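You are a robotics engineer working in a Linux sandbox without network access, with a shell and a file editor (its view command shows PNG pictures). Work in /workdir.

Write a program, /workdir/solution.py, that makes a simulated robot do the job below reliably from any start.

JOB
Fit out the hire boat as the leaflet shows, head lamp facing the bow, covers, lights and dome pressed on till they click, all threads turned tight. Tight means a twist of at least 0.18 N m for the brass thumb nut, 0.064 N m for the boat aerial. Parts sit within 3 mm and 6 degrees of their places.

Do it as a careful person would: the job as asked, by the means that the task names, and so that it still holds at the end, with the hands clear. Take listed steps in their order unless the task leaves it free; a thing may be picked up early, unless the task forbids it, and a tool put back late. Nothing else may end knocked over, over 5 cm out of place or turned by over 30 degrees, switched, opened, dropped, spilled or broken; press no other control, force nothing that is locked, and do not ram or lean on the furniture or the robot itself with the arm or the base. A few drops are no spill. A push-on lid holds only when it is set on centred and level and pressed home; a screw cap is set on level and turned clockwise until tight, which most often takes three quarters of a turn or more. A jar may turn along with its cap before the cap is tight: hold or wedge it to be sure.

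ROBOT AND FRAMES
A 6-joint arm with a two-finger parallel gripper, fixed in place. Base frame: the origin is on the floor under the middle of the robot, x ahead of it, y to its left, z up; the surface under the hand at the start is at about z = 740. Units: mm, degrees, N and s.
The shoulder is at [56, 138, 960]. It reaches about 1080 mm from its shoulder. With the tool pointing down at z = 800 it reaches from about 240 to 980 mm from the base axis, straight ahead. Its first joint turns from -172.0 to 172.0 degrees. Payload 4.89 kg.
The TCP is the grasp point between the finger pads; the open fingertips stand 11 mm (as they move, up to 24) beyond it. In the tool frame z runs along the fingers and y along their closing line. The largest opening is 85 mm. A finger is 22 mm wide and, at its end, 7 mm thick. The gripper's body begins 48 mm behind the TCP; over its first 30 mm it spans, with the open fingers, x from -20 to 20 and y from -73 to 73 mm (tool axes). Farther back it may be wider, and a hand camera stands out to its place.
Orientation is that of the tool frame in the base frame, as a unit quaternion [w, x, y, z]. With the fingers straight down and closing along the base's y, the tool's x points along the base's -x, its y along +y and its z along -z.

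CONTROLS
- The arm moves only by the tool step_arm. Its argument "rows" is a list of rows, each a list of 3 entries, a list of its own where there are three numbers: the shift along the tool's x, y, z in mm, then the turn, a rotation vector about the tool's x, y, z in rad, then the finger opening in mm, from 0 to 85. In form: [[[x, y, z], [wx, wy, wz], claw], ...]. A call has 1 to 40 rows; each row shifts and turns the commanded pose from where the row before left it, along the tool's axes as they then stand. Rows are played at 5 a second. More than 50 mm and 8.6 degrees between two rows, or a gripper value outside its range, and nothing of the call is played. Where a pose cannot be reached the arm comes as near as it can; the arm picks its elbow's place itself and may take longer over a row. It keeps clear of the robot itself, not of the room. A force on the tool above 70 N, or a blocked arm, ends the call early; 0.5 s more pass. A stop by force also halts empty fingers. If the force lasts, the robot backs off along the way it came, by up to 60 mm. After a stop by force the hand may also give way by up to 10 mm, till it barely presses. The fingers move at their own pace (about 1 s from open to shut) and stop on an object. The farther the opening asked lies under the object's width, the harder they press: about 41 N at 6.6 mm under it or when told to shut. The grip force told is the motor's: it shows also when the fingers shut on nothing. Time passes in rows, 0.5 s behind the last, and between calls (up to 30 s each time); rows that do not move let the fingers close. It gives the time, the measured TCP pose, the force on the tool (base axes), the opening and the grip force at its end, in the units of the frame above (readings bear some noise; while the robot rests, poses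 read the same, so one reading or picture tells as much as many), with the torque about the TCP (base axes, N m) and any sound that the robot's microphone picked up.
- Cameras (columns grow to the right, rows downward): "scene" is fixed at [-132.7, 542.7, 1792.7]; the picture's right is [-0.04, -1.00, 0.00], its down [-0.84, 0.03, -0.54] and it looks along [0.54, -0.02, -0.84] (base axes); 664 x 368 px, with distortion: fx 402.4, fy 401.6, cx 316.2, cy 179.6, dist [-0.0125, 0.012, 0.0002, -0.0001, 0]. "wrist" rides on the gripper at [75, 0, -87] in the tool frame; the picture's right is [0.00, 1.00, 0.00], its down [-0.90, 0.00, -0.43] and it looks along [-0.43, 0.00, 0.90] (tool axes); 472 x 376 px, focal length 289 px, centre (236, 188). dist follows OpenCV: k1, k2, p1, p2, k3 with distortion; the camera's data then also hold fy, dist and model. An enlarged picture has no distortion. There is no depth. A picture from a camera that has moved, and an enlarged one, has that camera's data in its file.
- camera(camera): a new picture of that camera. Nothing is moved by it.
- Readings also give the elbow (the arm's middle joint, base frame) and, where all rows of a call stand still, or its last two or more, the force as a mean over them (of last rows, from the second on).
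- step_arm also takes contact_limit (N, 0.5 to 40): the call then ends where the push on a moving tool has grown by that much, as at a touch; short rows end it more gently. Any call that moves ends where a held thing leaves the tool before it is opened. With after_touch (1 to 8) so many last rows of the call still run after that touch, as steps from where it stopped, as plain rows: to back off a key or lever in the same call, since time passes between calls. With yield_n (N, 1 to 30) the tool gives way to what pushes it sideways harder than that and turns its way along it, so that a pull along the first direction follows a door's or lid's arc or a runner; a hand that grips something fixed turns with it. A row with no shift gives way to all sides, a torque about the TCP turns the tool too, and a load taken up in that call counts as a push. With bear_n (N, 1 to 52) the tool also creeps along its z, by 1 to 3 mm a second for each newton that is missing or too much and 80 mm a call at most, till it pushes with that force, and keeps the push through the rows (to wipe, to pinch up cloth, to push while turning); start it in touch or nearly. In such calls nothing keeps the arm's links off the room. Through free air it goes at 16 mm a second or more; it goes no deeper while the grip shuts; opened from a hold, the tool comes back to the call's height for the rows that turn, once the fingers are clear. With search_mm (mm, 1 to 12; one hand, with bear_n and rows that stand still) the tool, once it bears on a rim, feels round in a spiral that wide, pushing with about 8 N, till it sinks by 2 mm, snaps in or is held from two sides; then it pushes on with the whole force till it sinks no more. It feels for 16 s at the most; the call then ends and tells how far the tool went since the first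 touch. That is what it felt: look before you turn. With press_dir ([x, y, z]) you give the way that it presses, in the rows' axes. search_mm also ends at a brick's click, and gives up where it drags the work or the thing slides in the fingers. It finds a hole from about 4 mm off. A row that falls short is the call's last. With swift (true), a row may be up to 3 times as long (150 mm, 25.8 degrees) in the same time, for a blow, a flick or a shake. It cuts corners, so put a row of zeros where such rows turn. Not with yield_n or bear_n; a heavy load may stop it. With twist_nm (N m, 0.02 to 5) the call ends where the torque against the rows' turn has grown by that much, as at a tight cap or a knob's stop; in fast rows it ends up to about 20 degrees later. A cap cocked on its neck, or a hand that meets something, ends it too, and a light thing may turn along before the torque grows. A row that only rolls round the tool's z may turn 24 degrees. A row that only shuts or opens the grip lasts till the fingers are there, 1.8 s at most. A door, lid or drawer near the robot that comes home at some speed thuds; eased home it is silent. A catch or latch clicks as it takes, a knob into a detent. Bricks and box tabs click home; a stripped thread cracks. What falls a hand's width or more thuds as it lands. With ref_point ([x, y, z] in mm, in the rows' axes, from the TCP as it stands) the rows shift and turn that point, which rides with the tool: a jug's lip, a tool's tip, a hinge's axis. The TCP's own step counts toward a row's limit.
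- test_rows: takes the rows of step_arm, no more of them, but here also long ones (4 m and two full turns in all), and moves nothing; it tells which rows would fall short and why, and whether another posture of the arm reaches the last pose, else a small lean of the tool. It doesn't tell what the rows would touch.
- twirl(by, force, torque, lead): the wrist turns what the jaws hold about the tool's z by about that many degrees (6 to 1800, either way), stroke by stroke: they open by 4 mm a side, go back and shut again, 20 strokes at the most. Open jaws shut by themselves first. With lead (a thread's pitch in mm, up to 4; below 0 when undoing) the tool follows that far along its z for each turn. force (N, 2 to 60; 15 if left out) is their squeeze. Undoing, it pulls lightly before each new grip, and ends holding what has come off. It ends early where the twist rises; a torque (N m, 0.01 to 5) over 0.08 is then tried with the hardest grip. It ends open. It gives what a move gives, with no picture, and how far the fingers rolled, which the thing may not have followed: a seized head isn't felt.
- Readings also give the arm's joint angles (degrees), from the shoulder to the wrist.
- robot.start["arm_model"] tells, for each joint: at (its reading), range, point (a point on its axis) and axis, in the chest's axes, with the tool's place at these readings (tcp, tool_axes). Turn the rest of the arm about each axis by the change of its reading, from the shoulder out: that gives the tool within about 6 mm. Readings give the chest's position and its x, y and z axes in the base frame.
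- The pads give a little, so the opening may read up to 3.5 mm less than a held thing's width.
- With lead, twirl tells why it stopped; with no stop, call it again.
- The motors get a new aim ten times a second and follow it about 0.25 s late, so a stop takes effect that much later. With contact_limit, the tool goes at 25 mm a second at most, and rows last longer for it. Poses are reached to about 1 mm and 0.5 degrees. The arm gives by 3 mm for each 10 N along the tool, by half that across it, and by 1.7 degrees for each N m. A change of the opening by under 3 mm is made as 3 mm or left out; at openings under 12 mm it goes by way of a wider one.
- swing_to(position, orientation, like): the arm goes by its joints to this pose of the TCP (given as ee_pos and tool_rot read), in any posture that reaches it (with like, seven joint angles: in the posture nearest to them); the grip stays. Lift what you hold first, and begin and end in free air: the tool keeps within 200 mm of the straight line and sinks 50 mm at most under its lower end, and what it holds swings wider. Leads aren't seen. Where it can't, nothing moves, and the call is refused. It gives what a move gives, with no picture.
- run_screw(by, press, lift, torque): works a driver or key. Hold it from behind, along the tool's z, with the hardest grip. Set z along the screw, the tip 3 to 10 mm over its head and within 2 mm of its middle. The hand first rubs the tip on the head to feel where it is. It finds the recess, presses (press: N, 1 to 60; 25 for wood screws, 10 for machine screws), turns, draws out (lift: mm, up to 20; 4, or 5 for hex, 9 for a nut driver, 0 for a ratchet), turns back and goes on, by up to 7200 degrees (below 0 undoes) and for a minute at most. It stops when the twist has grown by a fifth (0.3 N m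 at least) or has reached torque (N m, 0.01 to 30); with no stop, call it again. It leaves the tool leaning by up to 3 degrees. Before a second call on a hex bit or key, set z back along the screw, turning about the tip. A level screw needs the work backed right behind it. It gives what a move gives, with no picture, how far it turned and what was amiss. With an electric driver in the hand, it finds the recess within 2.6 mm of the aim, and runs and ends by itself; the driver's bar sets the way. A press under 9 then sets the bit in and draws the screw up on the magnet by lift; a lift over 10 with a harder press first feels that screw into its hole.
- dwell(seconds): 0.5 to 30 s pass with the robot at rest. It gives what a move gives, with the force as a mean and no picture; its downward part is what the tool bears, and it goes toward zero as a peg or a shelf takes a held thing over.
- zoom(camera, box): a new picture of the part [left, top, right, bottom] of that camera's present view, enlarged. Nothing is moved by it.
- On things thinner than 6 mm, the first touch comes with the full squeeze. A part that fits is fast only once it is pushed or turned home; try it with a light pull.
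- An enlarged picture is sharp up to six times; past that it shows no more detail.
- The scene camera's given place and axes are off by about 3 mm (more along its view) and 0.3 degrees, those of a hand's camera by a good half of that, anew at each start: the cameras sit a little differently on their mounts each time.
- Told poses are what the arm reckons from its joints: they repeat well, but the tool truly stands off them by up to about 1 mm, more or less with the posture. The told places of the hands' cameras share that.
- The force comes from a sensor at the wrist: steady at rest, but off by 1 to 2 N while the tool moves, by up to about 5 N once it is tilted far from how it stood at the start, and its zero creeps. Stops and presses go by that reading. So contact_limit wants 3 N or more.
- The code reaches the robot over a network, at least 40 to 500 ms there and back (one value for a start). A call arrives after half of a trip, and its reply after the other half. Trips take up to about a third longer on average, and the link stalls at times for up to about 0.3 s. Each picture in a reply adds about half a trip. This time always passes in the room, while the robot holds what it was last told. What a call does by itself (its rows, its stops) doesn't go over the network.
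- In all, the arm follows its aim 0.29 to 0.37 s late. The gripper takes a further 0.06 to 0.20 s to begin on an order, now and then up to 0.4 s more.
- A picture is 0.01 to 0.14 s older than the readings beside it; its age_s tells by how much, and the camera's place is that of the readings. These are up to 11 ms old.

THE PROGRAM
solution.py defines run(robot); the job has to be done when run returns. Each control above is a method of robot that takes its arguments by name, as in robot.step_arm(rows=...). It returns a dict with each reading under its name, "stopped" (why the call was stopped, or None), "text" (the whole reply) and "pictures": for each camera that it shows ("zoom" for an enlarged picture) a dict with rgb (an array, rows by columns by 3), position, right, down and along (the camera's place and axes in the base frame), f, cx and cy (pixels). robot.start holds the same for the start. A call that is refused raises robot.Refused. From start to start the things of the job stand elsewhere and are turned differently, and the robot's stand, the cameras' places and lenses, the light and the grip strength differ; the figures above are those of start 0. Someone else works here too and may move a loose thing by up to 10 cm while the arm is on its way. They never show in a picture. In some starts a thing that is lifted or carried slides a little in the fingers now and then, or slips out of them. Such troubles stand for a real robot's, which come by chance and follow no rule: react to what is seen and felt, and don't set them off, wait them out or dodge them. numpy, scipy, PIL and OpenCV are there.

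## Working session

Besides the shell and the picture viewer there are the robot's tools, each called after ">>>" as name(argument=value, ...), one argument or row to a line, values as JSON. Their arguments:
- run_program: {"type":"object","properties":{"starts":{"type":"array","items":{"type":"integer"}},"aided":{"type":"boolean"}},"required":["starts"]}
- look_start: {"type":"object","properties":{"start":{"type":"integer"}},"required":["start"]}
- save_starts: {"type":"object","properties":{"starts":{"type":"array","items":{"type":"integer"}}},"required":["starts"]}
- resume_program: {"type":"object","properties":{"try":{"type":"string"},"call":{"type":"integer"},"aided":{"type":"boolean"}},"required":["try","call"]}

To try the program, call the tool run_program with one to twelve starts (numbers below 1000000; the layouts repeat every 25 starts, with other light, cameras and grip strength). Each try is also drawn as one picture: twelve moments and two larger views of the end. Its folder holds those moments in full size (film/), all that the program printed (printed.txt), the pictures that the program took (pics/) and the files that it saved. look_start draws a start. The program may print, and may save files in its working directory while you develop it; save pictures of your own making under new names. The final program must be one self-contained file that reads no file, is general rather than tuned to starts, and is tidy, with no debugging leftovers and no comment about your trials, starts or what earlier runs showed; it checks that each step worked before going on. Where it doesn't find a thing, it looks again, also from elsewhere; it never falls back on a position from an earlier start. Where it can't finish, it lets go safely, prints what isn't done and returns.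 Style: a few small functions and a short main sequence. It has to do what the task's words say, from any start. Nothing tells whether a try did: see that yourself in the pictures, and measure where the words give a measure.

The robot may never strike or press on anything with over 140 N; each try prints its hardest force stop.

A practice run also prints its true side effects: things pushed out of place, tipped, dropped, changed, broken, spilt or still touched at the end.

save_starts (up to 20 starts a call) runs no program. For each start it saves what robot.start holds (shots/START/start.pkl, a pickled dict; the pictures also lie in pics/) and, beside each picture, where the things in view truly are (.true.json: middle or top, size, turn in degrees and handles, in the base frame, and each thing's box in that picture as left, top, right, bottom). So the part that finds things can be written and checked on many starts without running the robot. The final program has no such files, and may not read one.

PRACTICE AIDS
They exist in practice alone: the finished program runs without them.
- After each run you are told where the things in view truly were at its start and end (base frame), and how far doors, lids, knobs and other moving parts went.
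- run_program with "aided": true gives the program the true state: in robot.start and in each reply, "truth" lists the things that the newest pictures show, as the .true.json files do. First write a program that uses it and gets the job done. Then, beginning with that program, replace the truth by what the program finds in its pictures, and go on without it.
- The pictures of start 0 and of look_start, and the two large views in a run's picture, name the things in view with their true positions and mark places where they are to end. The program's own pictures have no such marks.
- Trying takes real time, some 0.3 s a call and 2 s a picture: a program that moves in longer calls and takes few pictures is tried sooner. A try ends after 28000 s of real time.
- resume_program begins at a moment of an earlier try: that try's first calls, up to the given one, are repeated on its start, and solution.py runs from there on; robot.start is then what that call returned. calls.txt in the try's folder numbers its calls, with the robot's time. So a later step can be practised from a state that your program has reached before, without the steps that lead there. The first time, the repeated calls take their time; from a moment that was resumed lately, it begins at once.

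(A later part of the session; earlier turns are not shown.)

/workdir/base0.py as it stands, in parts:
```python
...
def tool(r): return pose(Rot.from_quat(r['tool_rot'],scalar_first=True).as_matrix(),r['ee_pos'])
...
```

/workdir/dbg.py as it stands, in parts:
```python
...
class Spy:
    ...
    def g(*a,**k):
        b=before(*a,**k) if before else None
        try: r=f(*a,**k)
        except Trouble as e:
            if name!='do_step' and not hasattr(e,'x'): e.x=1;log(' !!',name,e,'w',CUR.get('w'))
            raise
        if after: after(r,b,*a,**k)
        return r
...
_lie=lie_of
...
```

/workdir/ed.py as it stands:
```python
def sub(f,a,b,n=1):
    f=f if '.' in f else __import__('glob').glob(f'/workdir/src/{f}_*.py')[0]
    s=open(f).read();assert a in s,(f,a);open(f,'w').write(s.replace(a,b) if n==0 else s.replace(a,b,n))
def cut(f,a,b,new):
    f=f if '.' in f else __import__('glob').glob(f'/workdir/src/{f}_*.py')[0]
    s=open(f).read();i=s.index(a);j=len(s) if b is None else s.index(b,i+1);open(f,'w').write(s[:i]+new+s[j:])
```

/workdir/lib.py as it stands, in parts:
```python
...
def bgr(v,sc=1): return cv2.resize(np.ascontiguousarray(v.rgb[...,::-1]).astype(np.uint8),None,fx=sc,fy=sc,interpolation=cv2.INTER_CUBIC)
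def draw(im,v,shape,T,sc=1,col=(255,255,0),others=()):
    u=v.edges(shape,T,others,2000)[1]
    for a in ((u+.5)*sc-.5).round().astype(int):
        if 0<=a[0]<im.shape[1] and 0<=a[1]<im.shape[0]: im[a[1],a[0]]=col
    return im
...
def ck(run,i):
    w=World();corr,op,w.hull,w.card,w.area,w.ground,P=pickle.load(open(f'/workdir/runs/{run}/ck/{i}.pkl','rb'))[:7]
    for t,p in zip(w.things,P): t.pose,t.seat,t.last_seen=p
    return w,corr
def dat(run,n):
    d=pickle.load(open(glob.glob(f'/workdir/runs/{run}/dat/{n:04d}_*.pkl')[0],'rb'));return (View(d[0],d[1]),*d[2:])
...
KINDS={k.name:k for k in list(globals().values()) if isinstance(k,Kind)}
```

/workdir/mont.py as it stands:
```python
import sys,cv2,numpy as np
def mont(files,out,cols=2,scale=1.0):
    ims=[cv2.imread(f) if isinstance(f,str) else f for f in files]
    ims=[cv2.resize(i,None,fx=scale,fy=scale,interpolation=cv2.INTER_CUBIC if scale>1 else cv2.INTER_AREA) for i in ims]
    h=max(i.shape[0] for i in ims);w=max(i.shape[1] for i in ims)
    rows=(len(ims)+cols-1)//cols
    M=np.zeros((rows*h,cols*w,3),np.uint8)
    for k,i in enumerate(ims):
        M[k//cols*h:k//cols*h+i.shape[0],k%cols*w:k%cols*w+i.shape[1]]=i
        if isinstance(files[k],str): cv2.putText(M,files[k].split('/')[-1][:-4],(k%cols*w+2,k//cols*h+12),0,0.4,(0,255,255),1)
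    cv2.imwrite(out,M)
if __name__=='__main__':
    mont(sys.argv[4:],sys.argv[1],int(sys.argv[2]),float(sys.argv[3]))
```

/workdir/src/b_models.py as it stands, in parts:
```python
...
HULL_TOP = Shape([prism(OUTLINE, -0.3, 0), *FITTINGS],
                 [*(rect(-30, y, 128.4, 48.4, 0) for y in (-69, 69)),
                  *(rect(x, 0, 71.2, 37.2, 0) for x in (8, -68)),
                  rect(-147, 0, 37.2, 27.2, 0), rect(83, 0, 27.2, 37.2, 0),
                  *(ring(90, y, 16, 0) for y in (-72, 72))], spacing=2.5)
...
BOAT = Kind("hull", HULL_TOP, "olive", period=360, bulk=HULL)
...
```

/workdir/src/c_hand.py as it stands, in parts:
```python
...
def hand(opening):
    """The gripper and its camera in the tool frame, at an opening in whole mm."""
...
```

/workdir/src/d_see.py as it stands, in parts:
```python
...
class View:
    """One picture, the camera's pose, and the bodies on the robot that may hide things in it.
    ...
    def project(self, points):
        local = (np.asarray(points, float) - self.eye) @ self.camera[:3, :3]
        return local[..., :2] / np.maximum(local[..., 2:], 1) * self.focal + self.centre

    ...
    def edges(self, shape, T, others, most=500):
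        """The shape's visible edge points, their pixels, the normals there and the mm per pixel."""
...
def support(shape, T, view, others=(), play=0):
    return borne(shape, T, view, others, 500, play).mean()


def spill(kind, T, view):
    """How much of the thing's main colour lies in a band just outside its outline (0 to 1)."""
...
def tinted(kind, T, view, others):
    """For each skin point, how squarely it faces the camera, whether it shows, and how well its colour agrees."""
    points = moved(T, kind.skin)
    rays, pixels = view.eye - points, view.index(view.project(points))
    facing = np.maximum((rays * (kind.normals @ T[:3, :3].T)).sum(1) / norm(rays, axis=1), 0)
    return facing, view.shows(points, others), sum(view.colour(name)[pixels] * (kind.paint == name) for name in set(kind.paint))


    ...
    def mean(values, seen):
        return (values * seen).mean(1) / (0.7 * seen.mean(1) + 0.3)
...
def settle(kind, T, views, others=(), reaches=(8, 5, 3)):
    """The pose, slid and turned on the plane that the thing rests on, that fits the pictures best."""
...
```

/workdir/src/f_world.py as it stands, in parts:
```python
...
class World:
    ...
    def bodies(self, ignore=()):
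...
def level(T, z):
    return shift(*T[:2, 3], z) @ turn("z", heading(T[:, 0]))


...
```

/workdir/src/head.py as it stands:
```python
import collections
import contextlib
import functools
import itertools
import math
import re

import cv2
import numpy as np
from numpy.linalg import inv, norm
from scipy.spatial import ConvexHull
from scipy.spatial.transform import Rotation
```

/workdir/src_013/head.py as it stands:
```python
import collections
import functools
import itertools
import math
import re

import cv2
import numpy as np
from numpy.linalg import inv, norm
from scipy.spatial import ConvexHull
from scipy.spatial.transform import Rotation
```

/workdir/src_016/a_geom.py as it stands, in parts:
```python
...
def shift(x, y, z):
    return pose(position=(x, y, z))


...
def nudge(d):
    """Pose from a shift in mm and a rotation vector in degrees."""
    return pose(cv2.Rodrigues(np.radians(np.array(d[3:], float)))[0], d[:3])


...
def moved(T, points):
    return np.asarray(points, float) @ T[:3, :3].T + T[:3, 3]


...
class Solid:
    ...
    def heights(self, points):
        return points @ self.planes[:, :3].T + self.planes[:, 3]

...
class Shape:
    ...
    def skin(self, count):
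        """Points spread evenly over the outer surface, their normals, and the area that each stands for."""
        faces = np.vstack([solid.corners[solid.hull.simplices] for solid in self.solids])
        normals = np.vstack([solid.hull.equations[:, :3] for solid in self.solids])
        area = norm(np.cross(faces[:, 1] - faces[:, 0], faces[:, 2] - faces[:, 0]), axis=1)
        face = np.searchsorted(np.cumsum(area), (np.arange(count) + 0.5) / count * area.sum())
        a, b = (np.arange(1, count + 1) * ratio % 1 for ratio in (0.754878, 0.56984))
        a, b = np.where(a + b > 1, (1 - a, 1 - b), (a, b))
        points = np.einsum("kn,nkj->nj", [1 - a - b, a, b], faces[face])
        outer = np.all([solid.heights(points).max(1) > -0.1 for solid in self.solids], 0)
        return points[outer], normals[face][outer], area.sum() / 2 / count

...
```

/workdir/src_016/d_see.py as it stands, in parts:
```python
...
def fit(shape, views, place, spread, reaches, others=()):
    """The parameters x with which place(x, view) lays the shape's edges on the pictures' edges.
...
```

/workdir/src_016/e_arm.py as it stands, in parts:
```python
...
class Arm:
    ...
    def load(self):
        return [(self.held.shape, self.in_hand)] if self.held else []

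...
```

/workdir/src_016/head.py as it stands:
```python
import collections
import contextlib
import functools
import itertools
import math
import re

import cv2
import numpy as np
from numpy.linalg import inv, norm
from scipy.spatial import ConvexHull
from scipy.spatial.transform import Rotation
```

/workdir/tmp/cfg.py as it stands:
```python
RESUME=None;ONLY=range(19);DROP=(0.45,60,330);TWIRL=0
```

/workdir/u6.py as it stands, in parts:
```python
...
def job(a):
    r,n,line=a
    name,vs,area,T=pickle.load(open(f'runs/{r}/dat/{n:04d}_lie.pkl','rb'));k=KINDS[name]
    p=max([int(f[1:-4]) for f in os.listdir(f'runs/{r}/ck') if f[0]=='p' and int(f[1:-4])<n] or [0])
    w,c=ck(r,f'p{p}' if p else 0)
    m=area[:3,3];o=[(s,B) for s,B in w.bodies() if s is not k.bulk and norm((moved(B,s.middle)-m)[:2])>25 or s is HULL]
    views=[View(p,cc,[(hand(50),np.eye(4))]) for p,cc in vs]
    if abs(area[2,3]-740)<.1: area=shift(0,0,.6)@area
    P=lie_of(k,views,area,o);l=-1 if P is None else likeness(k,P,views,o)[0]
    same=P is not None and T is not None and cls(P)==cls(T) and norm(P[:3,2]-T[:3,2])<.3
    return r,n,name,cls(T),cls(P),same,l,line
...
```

```bash
cd /workdir; tail -n +16 /tmp/bash_jobs.1000/66edeaefa5b3/stdout; cat /tmp/bash_jobs.1000/66edeaefa5b3/stderr
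```

```text
25 1539 green light top -> top 0.43 |  0.06 NOT
25 1554 green light top -> top 0.44 |  0.07 NOT
25 1958 red light up -> up 0.37 |  0.58  vouched 
26 884 green light up -> up 0.40 |  0.68  vouched 
26 1002 red light up -> up 0.36 |  0.69 true d2 tilt0 vouched 
27 1564 head lamp x -> up 0.82 |  0.71  vouched 
27 2204 green light up -> up 0.40 |  0.57  vouched 
27 2296 red light up -> up 0.35 |  0.61 true d1 tilt0 vouched 
28 793 head lamp x -> up 0.62 |  0.61 
28 825 head lamp x -> up 0.76 |  0.71  vouched 
28 857 head lamp x -> up 0.80 |  0.78  vouched 
28 1432 green light up -> up 0.40 |  0.63  vouched 
28 1490 green light up -> up 0.39 |  0.66  vouched 
28 1588 red light up -> up 0.37 |  0.65 true d1 tilt0 vouched 
29 267 drive motor top -> top 0.22 |  0.04 true d37 tilt0 NOT
29 317 drive motor up -> up 0.44 |  0.42 true d1 tilt0 vouched 
29 583 hopper y -> y 0.44 |  0.40 true d1 tilt87 
29 602 hopper y -> y 0.43 |  0.42 true d1 tilt87 vouched 
29 839 green light up -> up 0.40 |  0.71  vouched 
29 1011 red light up -> up 0.37 |  0.74 true d1 tilt0 vouched 
30 399 motor cover up -> up 0.65 |  0.51 true d34 tilt0 NOT
30 1021 head lamp x -> up 0.87 |  0.72 
30 1414 head lamp x -> up 0.84 |  0.68  vouched 
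30 2065 green light up -> up 0.36 |  0.58  vouched 
30 2162 red light up -> up 0.37 |  0.55 true d1 tilt0 vouched 
31 939 handle top -> top 0.63 |  0.65 true d53 tilt180 NOT
31 957 handle top -> top 0.68 |  0.66 true d20 tilt180 NOT
31 1943 green light up -> up 0.35 |  0.77  vouched 
31 2044 red light up -> up 0.36 |  0.76  vouched 
32 49 power pack up -> up 0.80 |  0.24 true d2 tilt0 NOT
32 102 power pack up -> up 0.81 |  0.20 true d1 tilt0 NOT
196 [0.35 0.39 0.62 0.7 ]

real	9m48.440s
user	16m54.148s
sys	0m2.520s
```

```bash
cd /workdir; cat > u7.py <<'E'
from lib import *
ims=[]
for r,n in (('016_start31',1943),('016_start28',1588),('016_start26',853)):
    name,vs,area,T=pickle.load(open(f'runs/{r}/dat/{n:04d}_lie.pkl','rb'));k=KINDS[name]
    views=[View(p,cc) for p,cc in vs];T=settle(k,shift(0,0,.6)@T,views)
    for v in views[:2]:
        f,sh,ag=tinted(k,T,v,[]);print(support(k.shape,T,v,(),2),spill(k,T,v),np.average(ag,weights=f**2*sh))
        im=draw(bgr(v,3),v,k.shape,T,3);u=v.project(moved(T,k.shape.middle))*3;ims.append(im[int(u[1])-200:int(u[1])+200,int(u[0])-200:int(u[0])+200])
cv2.imwrite('tmp/a.png',np.vstack([np.hstack(ims[::2]),np.hstack(ims[1::2])]))
E
python3 u7.py
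```

```text
0.9545473 0.0 0.37075840669795834
0.9541467 0.0 0.3726408273489843
0.9201453 0.0 0.45547145008432677
0.91861427 0.0 0.3592850568262732
0.91697675 0.0 0.8973309198366474
0.8642338 0.0 0.889718585818572
```

View /workdir/tmp/a.png

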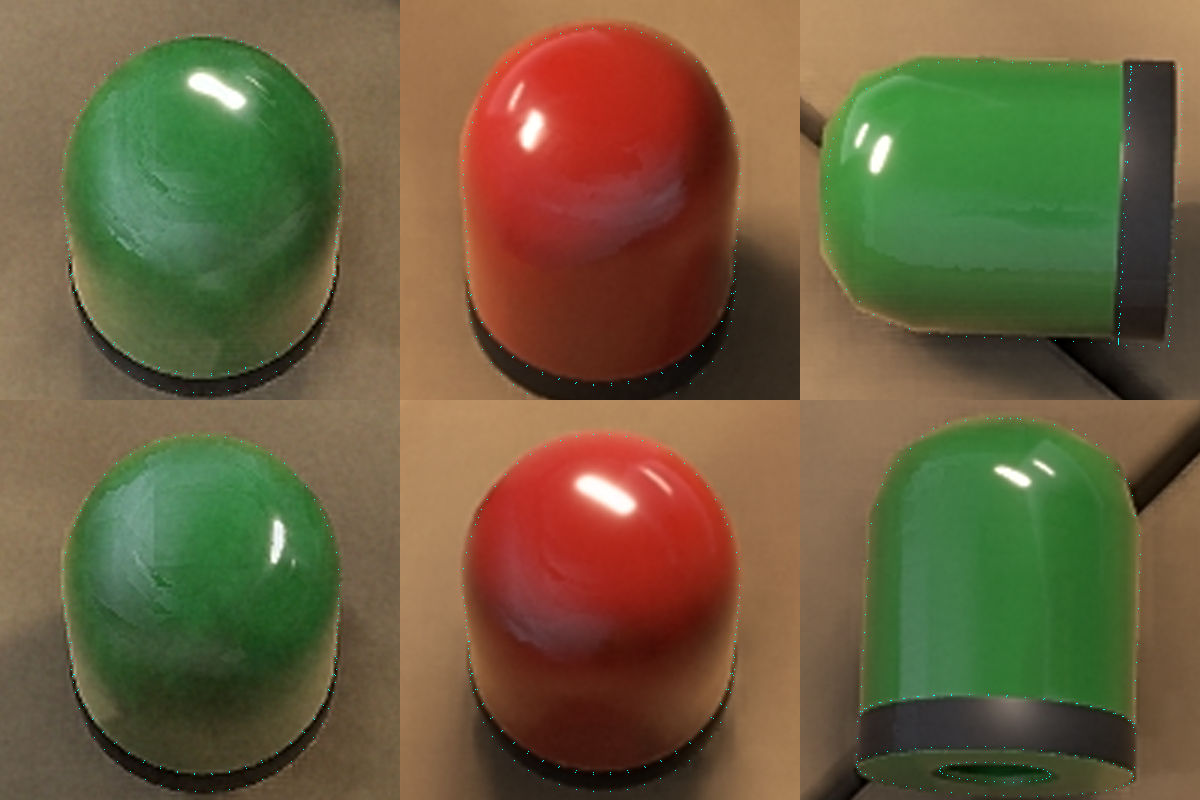

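```bash
cd /workdir; python3 - <<'E'
from ed import *
sub('a','solid.heights(points).max(1) > -0.1','solid.heights(points + 0.2 * normals[face]).max(1) > 0')
E
cat > u8.py <<'E'
from lib import *
import multiprocessing as mp
def job(f):
    r=f.split('/')[1];n=int(f.split('/')[-1][:4])
    p=max([int(g[1:-4]) for g in os.listdir(f'runs/{r}/ck') if g[0]=='p' and int(g[1:-4])<n])
    w,c=ck(r,f'p{p}');v,H=dat(r,n)
    h=[g for g in sorted(glob.glob(f'runs/{r}/dat/*_hand.pkl')) if n-3<int(g.split('/')[-1][:4])<n]
    if not h: return None
    _,name,_,ih,width,_=dat(r,int(h[-1].split('/')[-1][:4]));k=KINDS[name]
    v.screens=[(hand(round(width)),v.tool)];v.margin=2.5;w.hull=H
    o=w.bodies([BOAT])+[(k.bulk,v.tool@ih)]
    N=v.edges(HULL_TOP,H,o,5000)[2];weak=np.linalg.eigvalsh(N.T@N)[0]
    seat=moved(inv(H),(v.tool@ih)[:3,3]);seat[2]=0
    out=[];H0=level(H,825)
    for pr in ((1,1,.3,.05,.05,.4),(1.5,1.5,1,.15,.15,.4),(2,2,2,.3,.3,.6)):
        P=H0@nudge(fit(HULL_TOP,[v],lambda x,_:H0@nudge(x),pr,(4,3,2,1.5),o));out.append((support(HULL_TOP,P,v,o),*(moved(P,seat)-moved(H,seat))))
    return r[-2:],n,name,weak,len(N),np.array(out)
fs=[f for f in sorted(glob.glob('runs/016_*/dat/*_hull.pkl'))]
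R=[x for x in mp.Pool(2).map(job,fs) if x];pickle.dump(R,open('tmp/u8.pkl','wb'))
A=np.array([x[5] for x in R]);print(len(R),'support',np.percentile(A[:,:,0],[1,10,50],axis=0).T,'\nshift rms',np.sqrt((A[:,:,1:]**2).mean(0)))
for nm in KINDS:
    W=[x[3] for x in R if x[2]==nm]
    if W: print(nm,np.percentile(W,[0,25,50,100]).round())
for x in R:
    if x[5][1,0]<.68 or abs(x[5][1,1:3]).max()>.8: print(*x[:3],round(x[3]),x[4],x[5][:,0],x[5][1,1:],x[5][2,1:])
E
time python3 u8.py
```

```text
274 support [[0.6  0.76 0.84]
 [0.6  0.76 0.84]
 [0.63 0.76 0.84]] 
shift rms [[0.08 0.06 0.02]
 [0.15 0.1  0.27]
 [0.2  0.11 0.38]]
power pack [ 57.  72.  75. 126.]
speed controller [144. 144. 146. 153.]
radio receiver [ 98. 159. 168. 183.]
drive motor [ 62.  76.  89. 135.]
motor cover [ 46.  53.  83. 133.]
cowl [13. 16. 22. 25.]
handle [61. 63. 65. 67.]
thumb nut [120. 133. 147. 184.]
aerial [ 89. 117. 126. 217.]
hopper [  0.  19.  21. 103.]
head lamp [70. 71. 72. 93.]
green light [12. 13. 32. 58.]
red light [ 9. 18. 31. 65.]
dome [31. 39. 48. 87.]
27 445 drive motor 81 314 [0.64 0.66 0.67] [ 0.08  0.01 -0.2 ] [ 0.18  0.01 -0.33]
27 449 drive motor 62 265 [0.63 0.64 0.67] [ 0.12 -0.01 -0.26] [ 0.19 -0.02 -0.26]
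29 854 green light 49 202 [0.57 0.58 0.58] [-0.11  0.01  0.47] [-0.06 -0.02  0.4 ]
29 858 green light 20 153 [0.49 0.5  0.5 ] [-0.03  0.01  0.06] [-0.05 -0.01  0.05]
30 2080 green light 32 220 [0.65 0.65 0.65] [-0.01 -0.04  0.27] [-0.   -0.05  0.35]
30 2084 green light 13 181 [0.67 0.66 0.66] [-0.02 -0.01  0.2 ] [-0.02 -0.04  0.24]
30 2177 red light 45 109 [0.6  0.61 0.67] [-1.   -0.35  0.16] [-1.05 -0.33  0.32]
30 2231 dome 33 102 [0.86 0.89 0.89] [-0.83  0.11 -0.11] [-1.28 -0.05 -0.09]
30 2247 dome 50 114 [0.49 0.49 0.49] [-1.15  1.18 -0.08] [-0.92  1.22  0.03]
real	0m11.726s
user	0m21.506s
sys	0m0.896s
```

```bash
cd /workdir; ls; wc -l src/*.py; cat build.sh mk.sh
```

```text
base0.py
build.sh
c1.py
c2.py
c3.py
c4.py
c5.py
c6.py
c7.py
dbg.py
dev.py
e1.py
e2.py
e3.py
e4.py
ed.py
lg.sh
lib.py
m1.py
m2.py
m3.py
m4.py
m5.py
m6.py
meas.py
mfit.py
mfit2.py
mk.sh
mont.py
p1.py
p2.py
p3.py
pics
runs
shots
sm.sh
solution.py
sq.py
src
src_013
src_016
st.py
start0
t1.py
t2.py
t3.py
t4.py
t5.py
t6.py
t7.py
t8.py
t9.py
tmp
u1.py
u2.py
u3.py
u4.py
u5.py
u6.py
u7.py
u8.py
v1.py
x1.py
  173 src/a_geom.py
  158 src/b_models.py
   52 src/c_hand.py
  271 src/d_see.py
  141 src/e_arm.py
  179 src/f_world.py
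  229 src/g_plan.py
  318 src/h_work.py
   14 src/head.py
 1535 total
#!/bin/bash
# build.sh extra...: solution.py from the sources plus extra files
cd /workdir; python3 - "$@" <<'P'
import sys,glob
fs=sorted(glob.glob('src/[a-z]_*.py'))+sys.argv[1:]
open('solution.py','w').write(open('src/head.py').read()+'\n\n'.join(open(f).read() for f in fs))
P
python3 -c "import ast;ast.parse(open('/workdir/solution.py').read())"
#!/bin/bash
# mk.sh [only] [try step]: development build
cd /workdir; L=${1:-range(19)}; R=None
if [ -n "$2" ]; then C=$(grep "== step $3 begins" runs/$2/log.txt | sed 's/.*call //'); R="('$2',$3,$C)"; echo "resume $2 call $C"; fi
echo "RESUME=$R;ONLY=$L;DROP=${DROP:-(0,60,330)};TWIRL=${TWIRL:-1}" > tmp/cfg.py; ./build.sh dbg.py tmp/cfg.py
```

```bash
cd /workdir; cat src/head.py src/a_geom.py src/b_models.py src/c_hand.py
```

```text
import collections
import contextlib
import functools
import itertools
import math
import re

import cv2
import numpy as np
from numpy.linalg import inv, norm
from scipy.spatial import ConvexHull
from scipy.spatial.transform import Rotation


# ---------------------------------------------------------------- geometry

FAR = 25.0


def pose(rotation=np.eye(3), position=(0, 0, 0)):
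    T = np.eye(4)
    T[:3, :3], T[:3, 3] = rotation, position
    return T


def shift(x, y, z):
    return pose(position=(x, y, z))


def turn(axis, degrees):
    i, j = {"x": (1, 2), "y": (2, 0), "z": (0, 1)}[axis]
    c, s = math.cos(math.radians(degrees)), math.sin(math.radians(degrees))
    T = np.eye(4)
    T[i, i], T[i, j], T[j, i], T[j, j] = c, -s, s, c
    return T


def nudge(d):
    """Pose from a shift in mm and a rotation vector in degrees."""
    return pose(cv2.Rodrigues(np.radians(np.array(d[3:], float)))[0], d[:3])


def between(A, B):
    """The nudge that leads from pose A to pose B, in A's axes."""
    D = inv(A) @ B
    return np.r_[D[:3, 3], Rotation.from_matrix(D[:3, :3]).as_rotvec(degrees=True)]


def about(point, rotation):
    return shift(*point) @ rotation @ shift(*-np.asarray(point))


def moved(T, points):
    return np.asarray(points, float) @ T[:3, :3].T + T[:3, 3]


def heading(vector):
    return math.degrees(math.atan2(vector[1], vector[0]))


def wrap(degrees):
    return (degrees + 180) % 360 - 180


def rect(x, y, length, width, z):
    return np.array([(x + i * length / 2, y + j * width / 2, z) for i, j in ((1, 1), (-1, 1), (-1, -1), (1, -1))])


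def ring(x, y, radius, z, sides=36):
    a = (np.arange(sides) + 0.5) * 2 * np.pi / sides
    return np.c_[x + radius * np.cos(a), y + radius * np.sin(a), np.full(sides, z)]


def box(x, y, length, width, z0, z1):
    return np.r_[rect(x, y, length, width, z0), rect(x, y, length, width, z1)]


def lathe(x, y, *profile, sides=36):
    return np.vstack([ring(x, y, radius, z, sides) for radius, z in profile])


def within(points, low, high):
    return points[((points > low) & (points < high)).all(1)]


class Solid:
    """The convex hull of some points."""

    def __init__(self, points):
        self.corners = np.asarray(points, float)
        self.hull = ConvexHull(self.corners)
        self.planes = np.unique(self.hull.equations.round(5), axis=0)
        self.low, self.high = self.corners.min(0), self.corners.max(0)
        self.middle = (self.low + self.high) / 2
        self.radius = norm(self.corners - self.middle, axis=1).max()

    def heights(self, points):
        return points @ self.planes[:, :3].T + self.planes[:, 3]

    def edges(self):
        """Rows of both ends and the normals of the two faces that meet there."""
        normals = self.hull.equations[:, :3]
        return [(*self.corners[np.delete(self.hull.simplices[i], k)], normals[i], normals[j])
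                for i, neighbours in enumerate(self.hull.neighbors) for k, j in enumerate(neighbours)
                if j > i and normals[i] @ normals[j] < 0.9999]


class Shape:
    """A union of convex solids with flat marks on it, and points along all its edges."""

    def __init__(self, solids, marks=(), spacing=1.5):
        self.solids = [Solid(points) for points in solids]
        self.corners = np.vstack(solids)
        self.low, self.high = self.corners.min(0), self.corners.max(0)
        self.middle = (self.low + self.high) / 2
        self.radius = norm(self.corners - self.middle, axis=1).max()
        edges = [edge for solid in self.solids for edge in solid.edges()]
        for loop in marks:
            normal = np.cross(loop[1] - loop[0], loop[2] - loop[1])
            edges += [(a, b, normal / norm(normal), normal / norm(normal)) for a, b in zip(loop, np.roll(loop, -1, 0))]
        a, b, left, right = np.array(edges).transpose(1, 0, 2)
        length = norm(b - a, axis=1)
        count = np.maximum(1, np.round(length / spacing)).astype(int)
        edge = np.repeat(np.arange(len(a)), count)
        along = np.concatenate([(np.arange(n) + 0.5) / n for n in count])
        self.points = a[edge] + (b - a)[edge] * along[:, None]
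        self.tangents, self.left, self.right = ((b - a) / length[:, None])[edge], left[edge], right[edge]
        bend = (self.left * self.right).sum(1)
        self.sharp = (bend < 0.6) | (bend > 0.99999)
        self.sparse = self.points[np.unique(np.round(self.points / 3), axis=0, return_index=True)[1]]

    def skin(self, count):
        """Points spread evenly over the outer surface, their normals, and the area that each stands for."""
        faces = np.vstack([solid.corners[solid.hull.simplices] for solid in self.solids])
        normals = np.vstack([solid.hull.equations[:, :3] for solid in self.solids])
        area = norm(np.cross(faces[:, 1] - faces[:, 0], faces[:, 2] - faces[:, 0]), axis=1)
        face = np.searchsorted(np.cumsum(area), (np.arange(count) + 0.5) / count * area.sum())
        a, b = (np.arange(1, count + 1) * ratio % 1 for ratio in (0.754878, 0.56984))
        a, b = np.where(a + b > 1, (1 - a, 1 - b), (a, b))
        points = np.einsum("kn,nkj->nj", [1 - a - b, a, b], faces[face])
        outer = np.all([solid.heights(points + 0.2 * normals[face]).max(1) > 0 for solid in self.solids], 0)
        return points[outer], normals[face][outer], area.sum() / 2 / count

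    def blocks(self, points, eye, margin=0.0):
        """Which of the points are hidden from the eye by this shape, grown by the margin."""
        hidden = np.zeros(len(points), bool)
        rays = points - eye
        rays = rays / norm(rays, axis=1)[:, None]
        for solid in self.solids:
            sight = solid.middle - eye
            near = np.flatnonzero(~hidden & (sight @ sight - (rays @ sight) ** 2 < (solid.radius + abs(margin)) ** 2))
            if len(near):
                heights = solid.heights(points[near]) - margin
                rate = solid.heights(eye) - margin - heights + 1e-9
                cross = -heights / rate
                hidden[near] = np.where(rate < 0, cross, 0).max(1) < np.where(rate > 0, cross, 1).min(1)
        return hidden

    def distance(self, points):
        """How near the nearest of the points comes (FAR at the most, below 0 inside)."""
        points, nearest = within(points, self.low - FAR, self.high + FAR), FAR
        for solid in self.solids if len(points) else ():
            near = within(points, solid.low - FAR, solid.high + FAR)
            if len(near):
                nearest = min(nearest, solid.heights(near).max(1).min())
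        return nearest

    def edges_seen(self, eye):
        """Points and tangents of the outline, creases and marks as seen from the eye."""
        rays = eye - self.points
        left, right = (rays * self.left).sum(1) > 0, (rays * self.right).sum(1) > 0
        chosen = np.flatnonzero((left != right) | (left & self.sharp))
        if len(self.solids) > 1:
            chosen = chosen[~self.blocks(self.points[chosen], eye, -0.2)]
        return self.points[chosen], self.tangents[chosen]


def bottom(shape, T):
    return moved(T, shape.corners)[:, 2].min()


def gap(a, A, b, B):
    """The clearance between shape a at pose A and shape b at pose B."""
    if norm(moved(A, a.middle) - moved(B, b.middle)) > a.radius + b.radius + FAR:
        return FAR
    D = inv(B) @ A
    return min(b.distance(moved(D, a.sparse)), a.distance(moved(inv(D), b.sparse)))
# ---------------------------------------------------------------- the kit

BENCH, DECK = 740.6, 85.0
PORT = [(-225, 105), (125, 105), (159.5, 96.1), (190.2, 75.8), (212.3, 47.2), (225, 15.8)]
OUTLINE = np.array([(x, side * y, 0) for x, y in PORT for side in (1, -1)])


def peg(x, y, radius, z0, z1, chamfer):
    return lathe(x, y, (radius, z0), (radius, z1 - chamfer), (radius - chamfer, z1), sides=24)


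def prism(outline, z0, z1):
    return np.r_[outline + (0, 0, z0), outline + (0, 0, z1)]


FITTINGS = [*(peg(x, 0, 3, -1, 90, 1.2) for x in (55, -115)),
            *(peg(-178, y, 19.1, -1, 8, 1.5) for y in (-68, 68)),
            *(peg(90, y, 4.6, -1, 11, 1.3) for y in (-72, 72)),
            np.r_[box(178, 0, 11.8, 11.8, -1, 10.2), rect(178, 0, 8.8, 8.8, 11.7)],
            peg(-207, 0, 3, -1, 14, 1.2)]
HULL_TOP = Shape([prism(OUTLINE, -0.3, 0), *FITTINGS],
                 [*(rect(-30, y, 128.4, 48.4, 0) for y in (-69, 69)),
                  *(rect(x, 0, 71.2, 37.2, 0) for x in (8, -68)),
                  rect(-147, 0, 37.2, 27.2, 0), rect(83, 0, 27.2, 37.2, 0),
                  *(ring(90, y, 16, 0) for y in (-72, 72))], spacing=2.5)
HULL = Shape([prism(OUTLINE, -20, 0), prism(OUTLINE * (1.018, 1.03, 1), -42, -12), prism(OUTLINE * (1, 0.95, 1), -DECK, -30),
              *(box(-228, y, 18, 40, -DECK, -40) for y in (-68, 68)), *FITTINGS], spacing=4)
LEAN = shift(0, 0, 5) @ turn("x", 60)
LEAFLET = Shape([np.r_[moved(LEAN, rect(0, 153, 426, 306, 0)), rect(0, 100, 426, 204, 0)]], spacing=4)


# Bounds of log(red / green), log(blue / green) and log(brightness).
COLOURS = {"wood": ((0.12, -0.44, 0), (0.3, -0.18, 9)), "olive": ((-0.2, -0.48, 0), (0.05, -0.17, 9)),
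           "light": ((-0.09, -0.19, 4.55), (0.15, 0.14, 9)), "dark": ((-0.09, -0.18, 0), (0.16, 0.12, 5.1)),
           "metal": ((-0.09, -0.19, 0), (0.16, 0.14, 9)), "brass": ((0.06, -3, 0), (0.46, -0.47, 9)),
           "yellow": ((0.06, -4, 0), (0.48, -0.7, 9)), "orange": ((0.42, -3, 0), (1, -0.38, 9)),
           "red": ((0.5, -0.38, 0), (3, 0.2, 9)), "purple": ((0.14, 0.08, 0), (0.9, 2, 9)),
           "blue": ((-2, 0.14, 0), (0.04, 2, 9)), "green": ((-3, -2, 0), (-0.22, 0, 9)), "gilt": ((0, -0.6, 0), (0.22, -0.18, 9)), "any": ((-9, -9, 0), (9, 9, 9))}


TOPPLED = [turn("y", 90), turn("x", 90), turn("x", 180), turn("y", -90), turn("x", -90)]


class Kind:
    """A sort of thing: its shape (z up and x forward when mounted), colours, symmetry and grips.

    inlays are further colours, each with the region that has it. period is the turn about z after
    which the thing looks the same, 0 for a round one. holds are the places to grip it,
    best first. bulk is the room that the thing takes, where that isn't its shape.
    """

    def __init__(self, name, shape, colour, inlays=(), period=180, holds=(), rest=np.eye(4), bulk=None):
        self.name, self.shape, self.colour, self.period, self.holds, self.rest = name, shape, colour, period, holds, rest
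        self.bulk = bulk or shape
        self.skin, self.normals, self.patch = shape.skin(500)
        self.paint = np.full(len(self.skin), colour, object)
        for inlay, region in inlays:
            self.paint[Solid(region).heights(self.skin).max(1) < 0] = inlay

    def resting(self, rotation):
        """The pose in which it lies flat on z = 0, turned about so, with its middle over the origin."""
        planes = Solid(moved(rotation, self.shape.corners - self.shape.middle)).planes
        *normal, depth = min(planes[planes[:, 2] < -0.5], key=lambda plane: plane[3] / plane[2])
        flat = pose(Rotation.align_vectors([(0, 0, -1)], [normal])[0].as_matrix()) @ rotation
        return shift(0, 0, -depth) @ flat @ shift(*-self.shape.middle)

    def steady(self, rotation):
        length, width, height = np.ptp(moved(rotation, self.shape.corners), axis=0)
        return height < 2.7 * min(length, width)

    def landings(self):
        """The poses in which it may come to rest after a fall."""
        rotations = TOPPLED[:3:2] if self.period == 0 else TOPPLED[:3] if self.period == 180 else TOPPLED
        return [self.resting(rotation) for rotation in [np.eye(4), *filter(self.steady, rotations)]]


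def hold(x, y, z, width, bearing=0):
    """A frame at that point whose y is the fingers' closing line, at that bearing from the part's y, and the width there."""
    return shift(x, y, z) @ turn("z", bearing), width


def end_holds(y, height):
    """Holds from foot to top near a side, for a part that lies on the other side."""
    return [(shift(0, side * y, height / 2) @ turn("x", 90), height) for side in (1, -1)]


def block(length, width, height, chamfer):
    return np.r_[rect(0, 0, length - 2 * chamfer, width - 2 * chamfer, 0), box(0, 0, length, width, chamfer, height)]


def side_light(colour):
    band = lathe(0, 0, (11.65, 0), (11.65, 4.2), sides=24)
    body = lathe(0, 0, (11.5, 4.2), (11.45, 19.4), (10.4, 24.5), (7.35, 28), (4, 29), sides=24)
    return Kind(colour + " light", Shape([band, body], [ring(0, 0, 4.65, 0)[::-1]]), colour,
                [("dark", box(0, 0, 30, 30, 0.1, 4.3))], 0, [hold(0, 0, 16, 23)], turn("y", 90))


BOAT = Kind("hull", HULL_TOP, "olive", period=360, bulk=HULL)
CARD = Kind("leaflet", Shape([moved(LEAN, box(0, 153, 426, 306, -1, 0)), box(0, 105, 426, 198, 0, 1)],
                             [moved(LEAN, rect(0, 153, 412, 294, 0))], 4), "light", period=360)
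PACK = Kind("power pack", Shape([block(69.7, 35.8, 46, 2)], [rect(0, 0, 50.4, 26.4, 46)]),
            "blue", [("light", box(0, 0, 50.4, 26.4, 45, 47))], 180,
            [*(hold(x, 0, 37, 36) for x in (0, -18, 18)), hold(0, 0, 37, 70, 90), hold(0, 0, 23, 70, 90), hold(0, 0, 23, 36), *end_holds(9, 46)])
CONTROLLER = Kind("speed controller", Shape([block(26, 36, 33.6, 2), box(0, 0, 23.7, 32, 33, 40.3)]), "purple", (), 180,
                  [*(hold(0, 0, z, *across) for z in (32, 20) for across in ((36, 0), (26, 90))), *end_holds(5, 40.3)])
RECEIVER = Kind("radio receiver", Shape([block(35.7, 25.8, 40, 2)], [rect(0, 0, 26, 18.7, 40)]),
                "orange", [("dark", box(0, 0, 26, 18.7, 39, 41))], 180,
                [*(hold(0, 0, z, *across) for z in (33, 20) for across in ((26, 0), (36, 90))), *end_holds(4, 40)])
MOTOR = Kind("drive motor", Shape([lathe(0, 0, (13, 0), (14.05, 1), (14.05, 39.7)), lathe(0, 0, (14.05, 15.8), (14.05, 31.8)),
                                   lathe(0, 0, (13.4, 39.7), (13.3, 44.5)), lathe(0, 0, (3.6, 44), (3.6, 47.7), sides=24)]),
             "metal", [("any", box(0, 0, 30, 30, -1, 1)), ("gilt", box(0, 0, 30, 30, 15.6, 32)), ("dark", box(0, 0, 30, 30, 39.7, 45))],
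             0, [hold(0, 0, z, 28) for z in (42, 26)])
COVER = Kind("motor cover", Shape([lathe(0, 0, (22.9, 0), (22.9, 37.5)), lathe(0, 0, (22.4, 37.5), (19, 39), (10, 40))], [ring(0, 0, 19.5, 0)[::-1]]),
             "metal", [("light", box(0, 0, 50, 50, 37.6, 41))], 0, [hold(0, 0, z, 46) for z in (26, 16)])
COWL = Kind("cowl", Shape([np.r_[box(5, 0, 300, 54, 0, 9), rect(-5.5, 0, 279, 54, 32)], peg(-126, 0, 4.6, 31, 42, 1.3)],
                          [ring(x, 0, 4.1, 32) for x in (85, -85)], 2), "dark", (), 360, [hold(x, 0, 19, 54) for x in (-10, -25, 10)])
HANDLE = Kind("handle", Shape([box(0, 0, 196, 23.8, 32, 42), *(lathe(x, 0, (10.7, 0), (10.7, 33), sides=24) for x in (-85, 85))],
                              [rect(0, 0, 100, 23.8, 42), *(ring(x, 0, 4.4, 42) for x in (-85, 85))]),
              "dark", [("metal", box(x, 0, 50, 30, -1, 43)) for x in (-75, 75)], 180,
              [*(hold(x, 0, 37, 24) for x in (-10, -25, 15)), *(hold(x, 0, 10.5, 21.4, 90) for x in (-85, 85)),
               (shift(0, 0, 37) @ turn("x", 90), 10)])
NUT = Kind("thumb nut", Shape([lathe(0, 0, (14.4, 4.6), (14.4, 17)), lathe(0, 0, (8, 0), (8, 5))],
                              [ring(0, 0, 3.25, 17), ring(0, 0, 3.6, 0)[::-1]]),
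           "brass", (), 0, [hold(0, 0, z, 29.3) for z in (16, 9)])
AERIAL = Kind("aerial", Shape([lathe(0, 0, (12.1, 0), (11.9, 16), (9.2, 20.7), sides=24),
                               lathe(0, 0, (9.2, 20), (8.9, 69), (3.6, 82), sides=24),
                               lathe(0, 0, (3.6, 80), (3.2, 147), sides=12),
                               lathe(0, 0, (3.2, 146), (4.4, 150), (4.4, 153), (2.4, 155), sides=12)]),
              "dark", [("any", box(0, 0, 30, 30, -1, 20.5))], 0, [hold(0, 0, 112, 8), hold(0, 0, 45, 18)])
HOPPER = Kind("hopper", Shape([np.r_[rect(0, 0, 122, 44, 0), rect(0, 0, 129.4, 49.4, 55)]], [rect(0, 0, 124.4, 44.4, 55)]),
              "yellow", (), 180, [*(hold(0, y, 47, 2.9) for y in (-23, 23)), hold(0, 0, 47, 49.4),
                                  *(hold(x, 0, 47, 2.9, 90) for x in (-63, 63)), *end_holds(20, 55),
                                  *(hold(x, 0, z, 44 + z / 10) for x in (-52, 52) for z in (45, 10))],
              bulk=Shape([*(np.r_[rect(0, 20.8 * n, 122, 2.5, 0), rect(0, 23.5 * n, 129.4, 2.5, 55)] for n in (-1, 1)),
                          *(np.r_[rect(59.8 * n, 0, 2.5, 44, 0), rect(63.5 * n, 0, 2.5, 49.4, 55)] for n in (-1, 1)),
                          box(0, 0, 122, 44, 0, 2.5)]))
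LENSES = [moved(shift(0, y, 17.5) @ turn("y", 90), lathe(0, 0, (8.9, 14), (8.9, 15.7), sides=24)) for y in (-10, 10)]
LAMP = Kind("head lamp", Shape([box(0, 0, 29.5, 41.7, 0, 29.8), *LENSES], [rect(0, 0, 12.9, 12.9, 0)[::-1]]), "light",
            [("any", box(15, 0, 3, 38, 8, 27)), *(("brass", box(15.7, y, 1, 12, 11.5, 23.5)) for y in (-10, 10)),
             ("metal", box(0, 0, 13, 13, -1, 1))], 360, [hold(0, 0, 21, 42), hold(0, 0, 13, 42), hold(0, 0, 17, 31, 90), *end_holds(8, 30)])
GREEN, RED = side_light("green"), side_light("red")
DOME = Kind("dome", Shape([lathe(0, 0, (18.05, 0), (18.05, 15), (16, 19), (11, 21.6), (4, 22.3))], [ring(0, 0, 4.7, 0)[::-1]]),
            "light", (), 0, [hold(0, 0, z, 36) for z in (15, 8)])

# The leaflet's steps: the part, its seat on the hull, how far above the seat it first engages,
# how far above it it may come to bear before it is fixed, and how it is fixed.
Step = collections.namedtuple("Step", "kind seat entry slack click twist", defaults=(3, False, 0))
STEPS = [Step(PACK, (8, 0, -22), 22), Step(PACK, (-68, 0, -22), 22),
         Step(CONTROLLER, (83, 0, -16), 16), Step(RECEIVER, (-147, 0, -16), 16),
         Step(MOTOR, (-178, 68, -16), 24), Step(MOTOR, (-178, -68, -16), 24),
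         Step(COVER, (-178, 68, 0), 32, 4.5, click=True), Step(COVER, (-178, -68, 0), 32, 4.5, click=True),
         Step(COWL, (-30, 0, 0), 90), Step(HANDLE, (-30, 0, 32.5), 58),
         Step(NUT, (55, 0, 74.5), 16, 7.5, twist=0.18), Step(NUT, (-115, 0, 74.5), 16, 7.5, twist=0.18),
         Step(AERIAL, (-207, 0, 0), 14, 7.5, twist=0.064),
         Step(HOPPER, (-30, 69, -25), 25), Step(HOPPER, (-30, -69, -25), 25),
         Step(LAMP, (178, 0, 0), 12, 4.5, click=True),
         Step(GREEN, (90, -72, 0), 11, 9, click=True), Step(RED, (90, 72, 0), 11, 9, click=True),
         Step(DOME, (-156, 0, 32.5), 10, 9, click=True)]
# ---------------------------------------------------------------- the robot's body

DOWN = turn("y", 180)
CAMERA = shift(75.1, 0, -87.9) @ turn("y", -25.47) @ turn("z", 90)
JOINT_RANGE = np.array([(-107, 150), (-90, 108), (10, 145), (-62, 268), (-165, 165), (-173, 173)])
FOREARM = Shape([lathe(0, 7, (84, -76), (84, 76), (68, 392), sides=10),
                 moved(shift(0, 0, 392) @ turn("x", -90), lathe(0, 0, (68, -80), (68, 195), sides=10))], spacing=10)
WRIST = Shape([moved(turn("y", 90), lathe(0, 0, (60, -72), (60, 150), sides=10))], spacing=10)


def fingertip(opening):
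    """How far the fingertips stand beyond the TCP."""
    return math.sqrt(57.5 ** 2 - (opening / 2 - 5.5) ** 2) - 33


@functools.lru_cache(None)
def hand(opening):
    """The gripper and its camera in the tool frame, at an opening in whole mm."""
    tip, gap = fingertip(opening), opening / 2
    elbow = 64 + 0.13 * opening
    finger = np.r_[rect(0, gap + 3.7, 22, 7.4, tip), box(0, gap + 7.5, 22, 15, tip - 38, tip - 11)]
    links = np.r_[rect(0, gap + 9, 24, 18, tip - 38), box(0, gap + 16, 40, 32, tip - 60, tip - 47),
                  box(0, elbow / 2 + 5, 40, elbow - 10, -100, -70)]
    return Shape([finger, finger * (1, -1, 1), links, links * (1, -1, 1), box(0, 0, 40, 84, -105, -48),
                  lathe(0, 0, (40, -300), (40, -100), (28, -75), sides=10), box(-42, 0, 26, 32, -125, -78),
                  np.r_[moved(CAMERA, box(0, 0, 30, 28, -28, -6)), box(38, 0, 2, 20, -122, -108)]], spacing=5)


def arm_frames(q):
    """Poses of forearm, wrist and tool at the joint angles."""
    forearm = shift(60, 0, 960) @ turn("z", q[0]) @ turn("y", q[1]) @ shift(0, 0, 425) @ turn("y", q[2])
    wrist = forearm @ shift(0, 134, 392) @ turn("y", -q[3])
    return forearm, wrist, wrist @ shift(100, 0, 0) @ turn("x", 90 - q[4]) @ DOWN @ shift(0, 0, 242) @ turn("z", q[5])


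def joints_for(tool, slack=0):
    """Elbow-up joint angles for a tool pose, or None where it is out of reach."""
    centre = tool[:3, 3] - 242 * tool[:3, 2] - (60, 0, 960)
    if norm(centre[:2]) < 200:
        return None
    base = heading(centre) - math.degrees(math.asin(134 / norm(centre[:2])))
    (x, _, z), axis = moved(turn("z", -base), [centre, tool[:3, 2]])
    pitch = math.atan2(-axis[0], -axis[2])
    x, z = x - 100 * math.cos(pitch), z + 100 * math.sin(pitch)
    cosine = (x * x + z * z - 425 ** 2 - 392 ** 2) / (2 * 425 * 392)
    if abs(cosine) > 1:
        return None
    elbow = math.acos(cosine)
    shoulder = math.atan2(x, z) - math.atan2(392 * math.sin(elbow), 425 + 392 * cosine)
    q = np.r_[base, np.degrees([shoulder, elbow, shoulder + elbow - pitch, math.acos(np.clip(axis[1], -1, 1))]), 0]
    q[5] = heading(arm_frames(q)[2][:3, :3].T @ tool[:3, 0])
    return q if np.all((q > JOINT_RANGE[:, 0] - slack) & (q < JOINT_RANGE[:, 1] + slack)) else None
```

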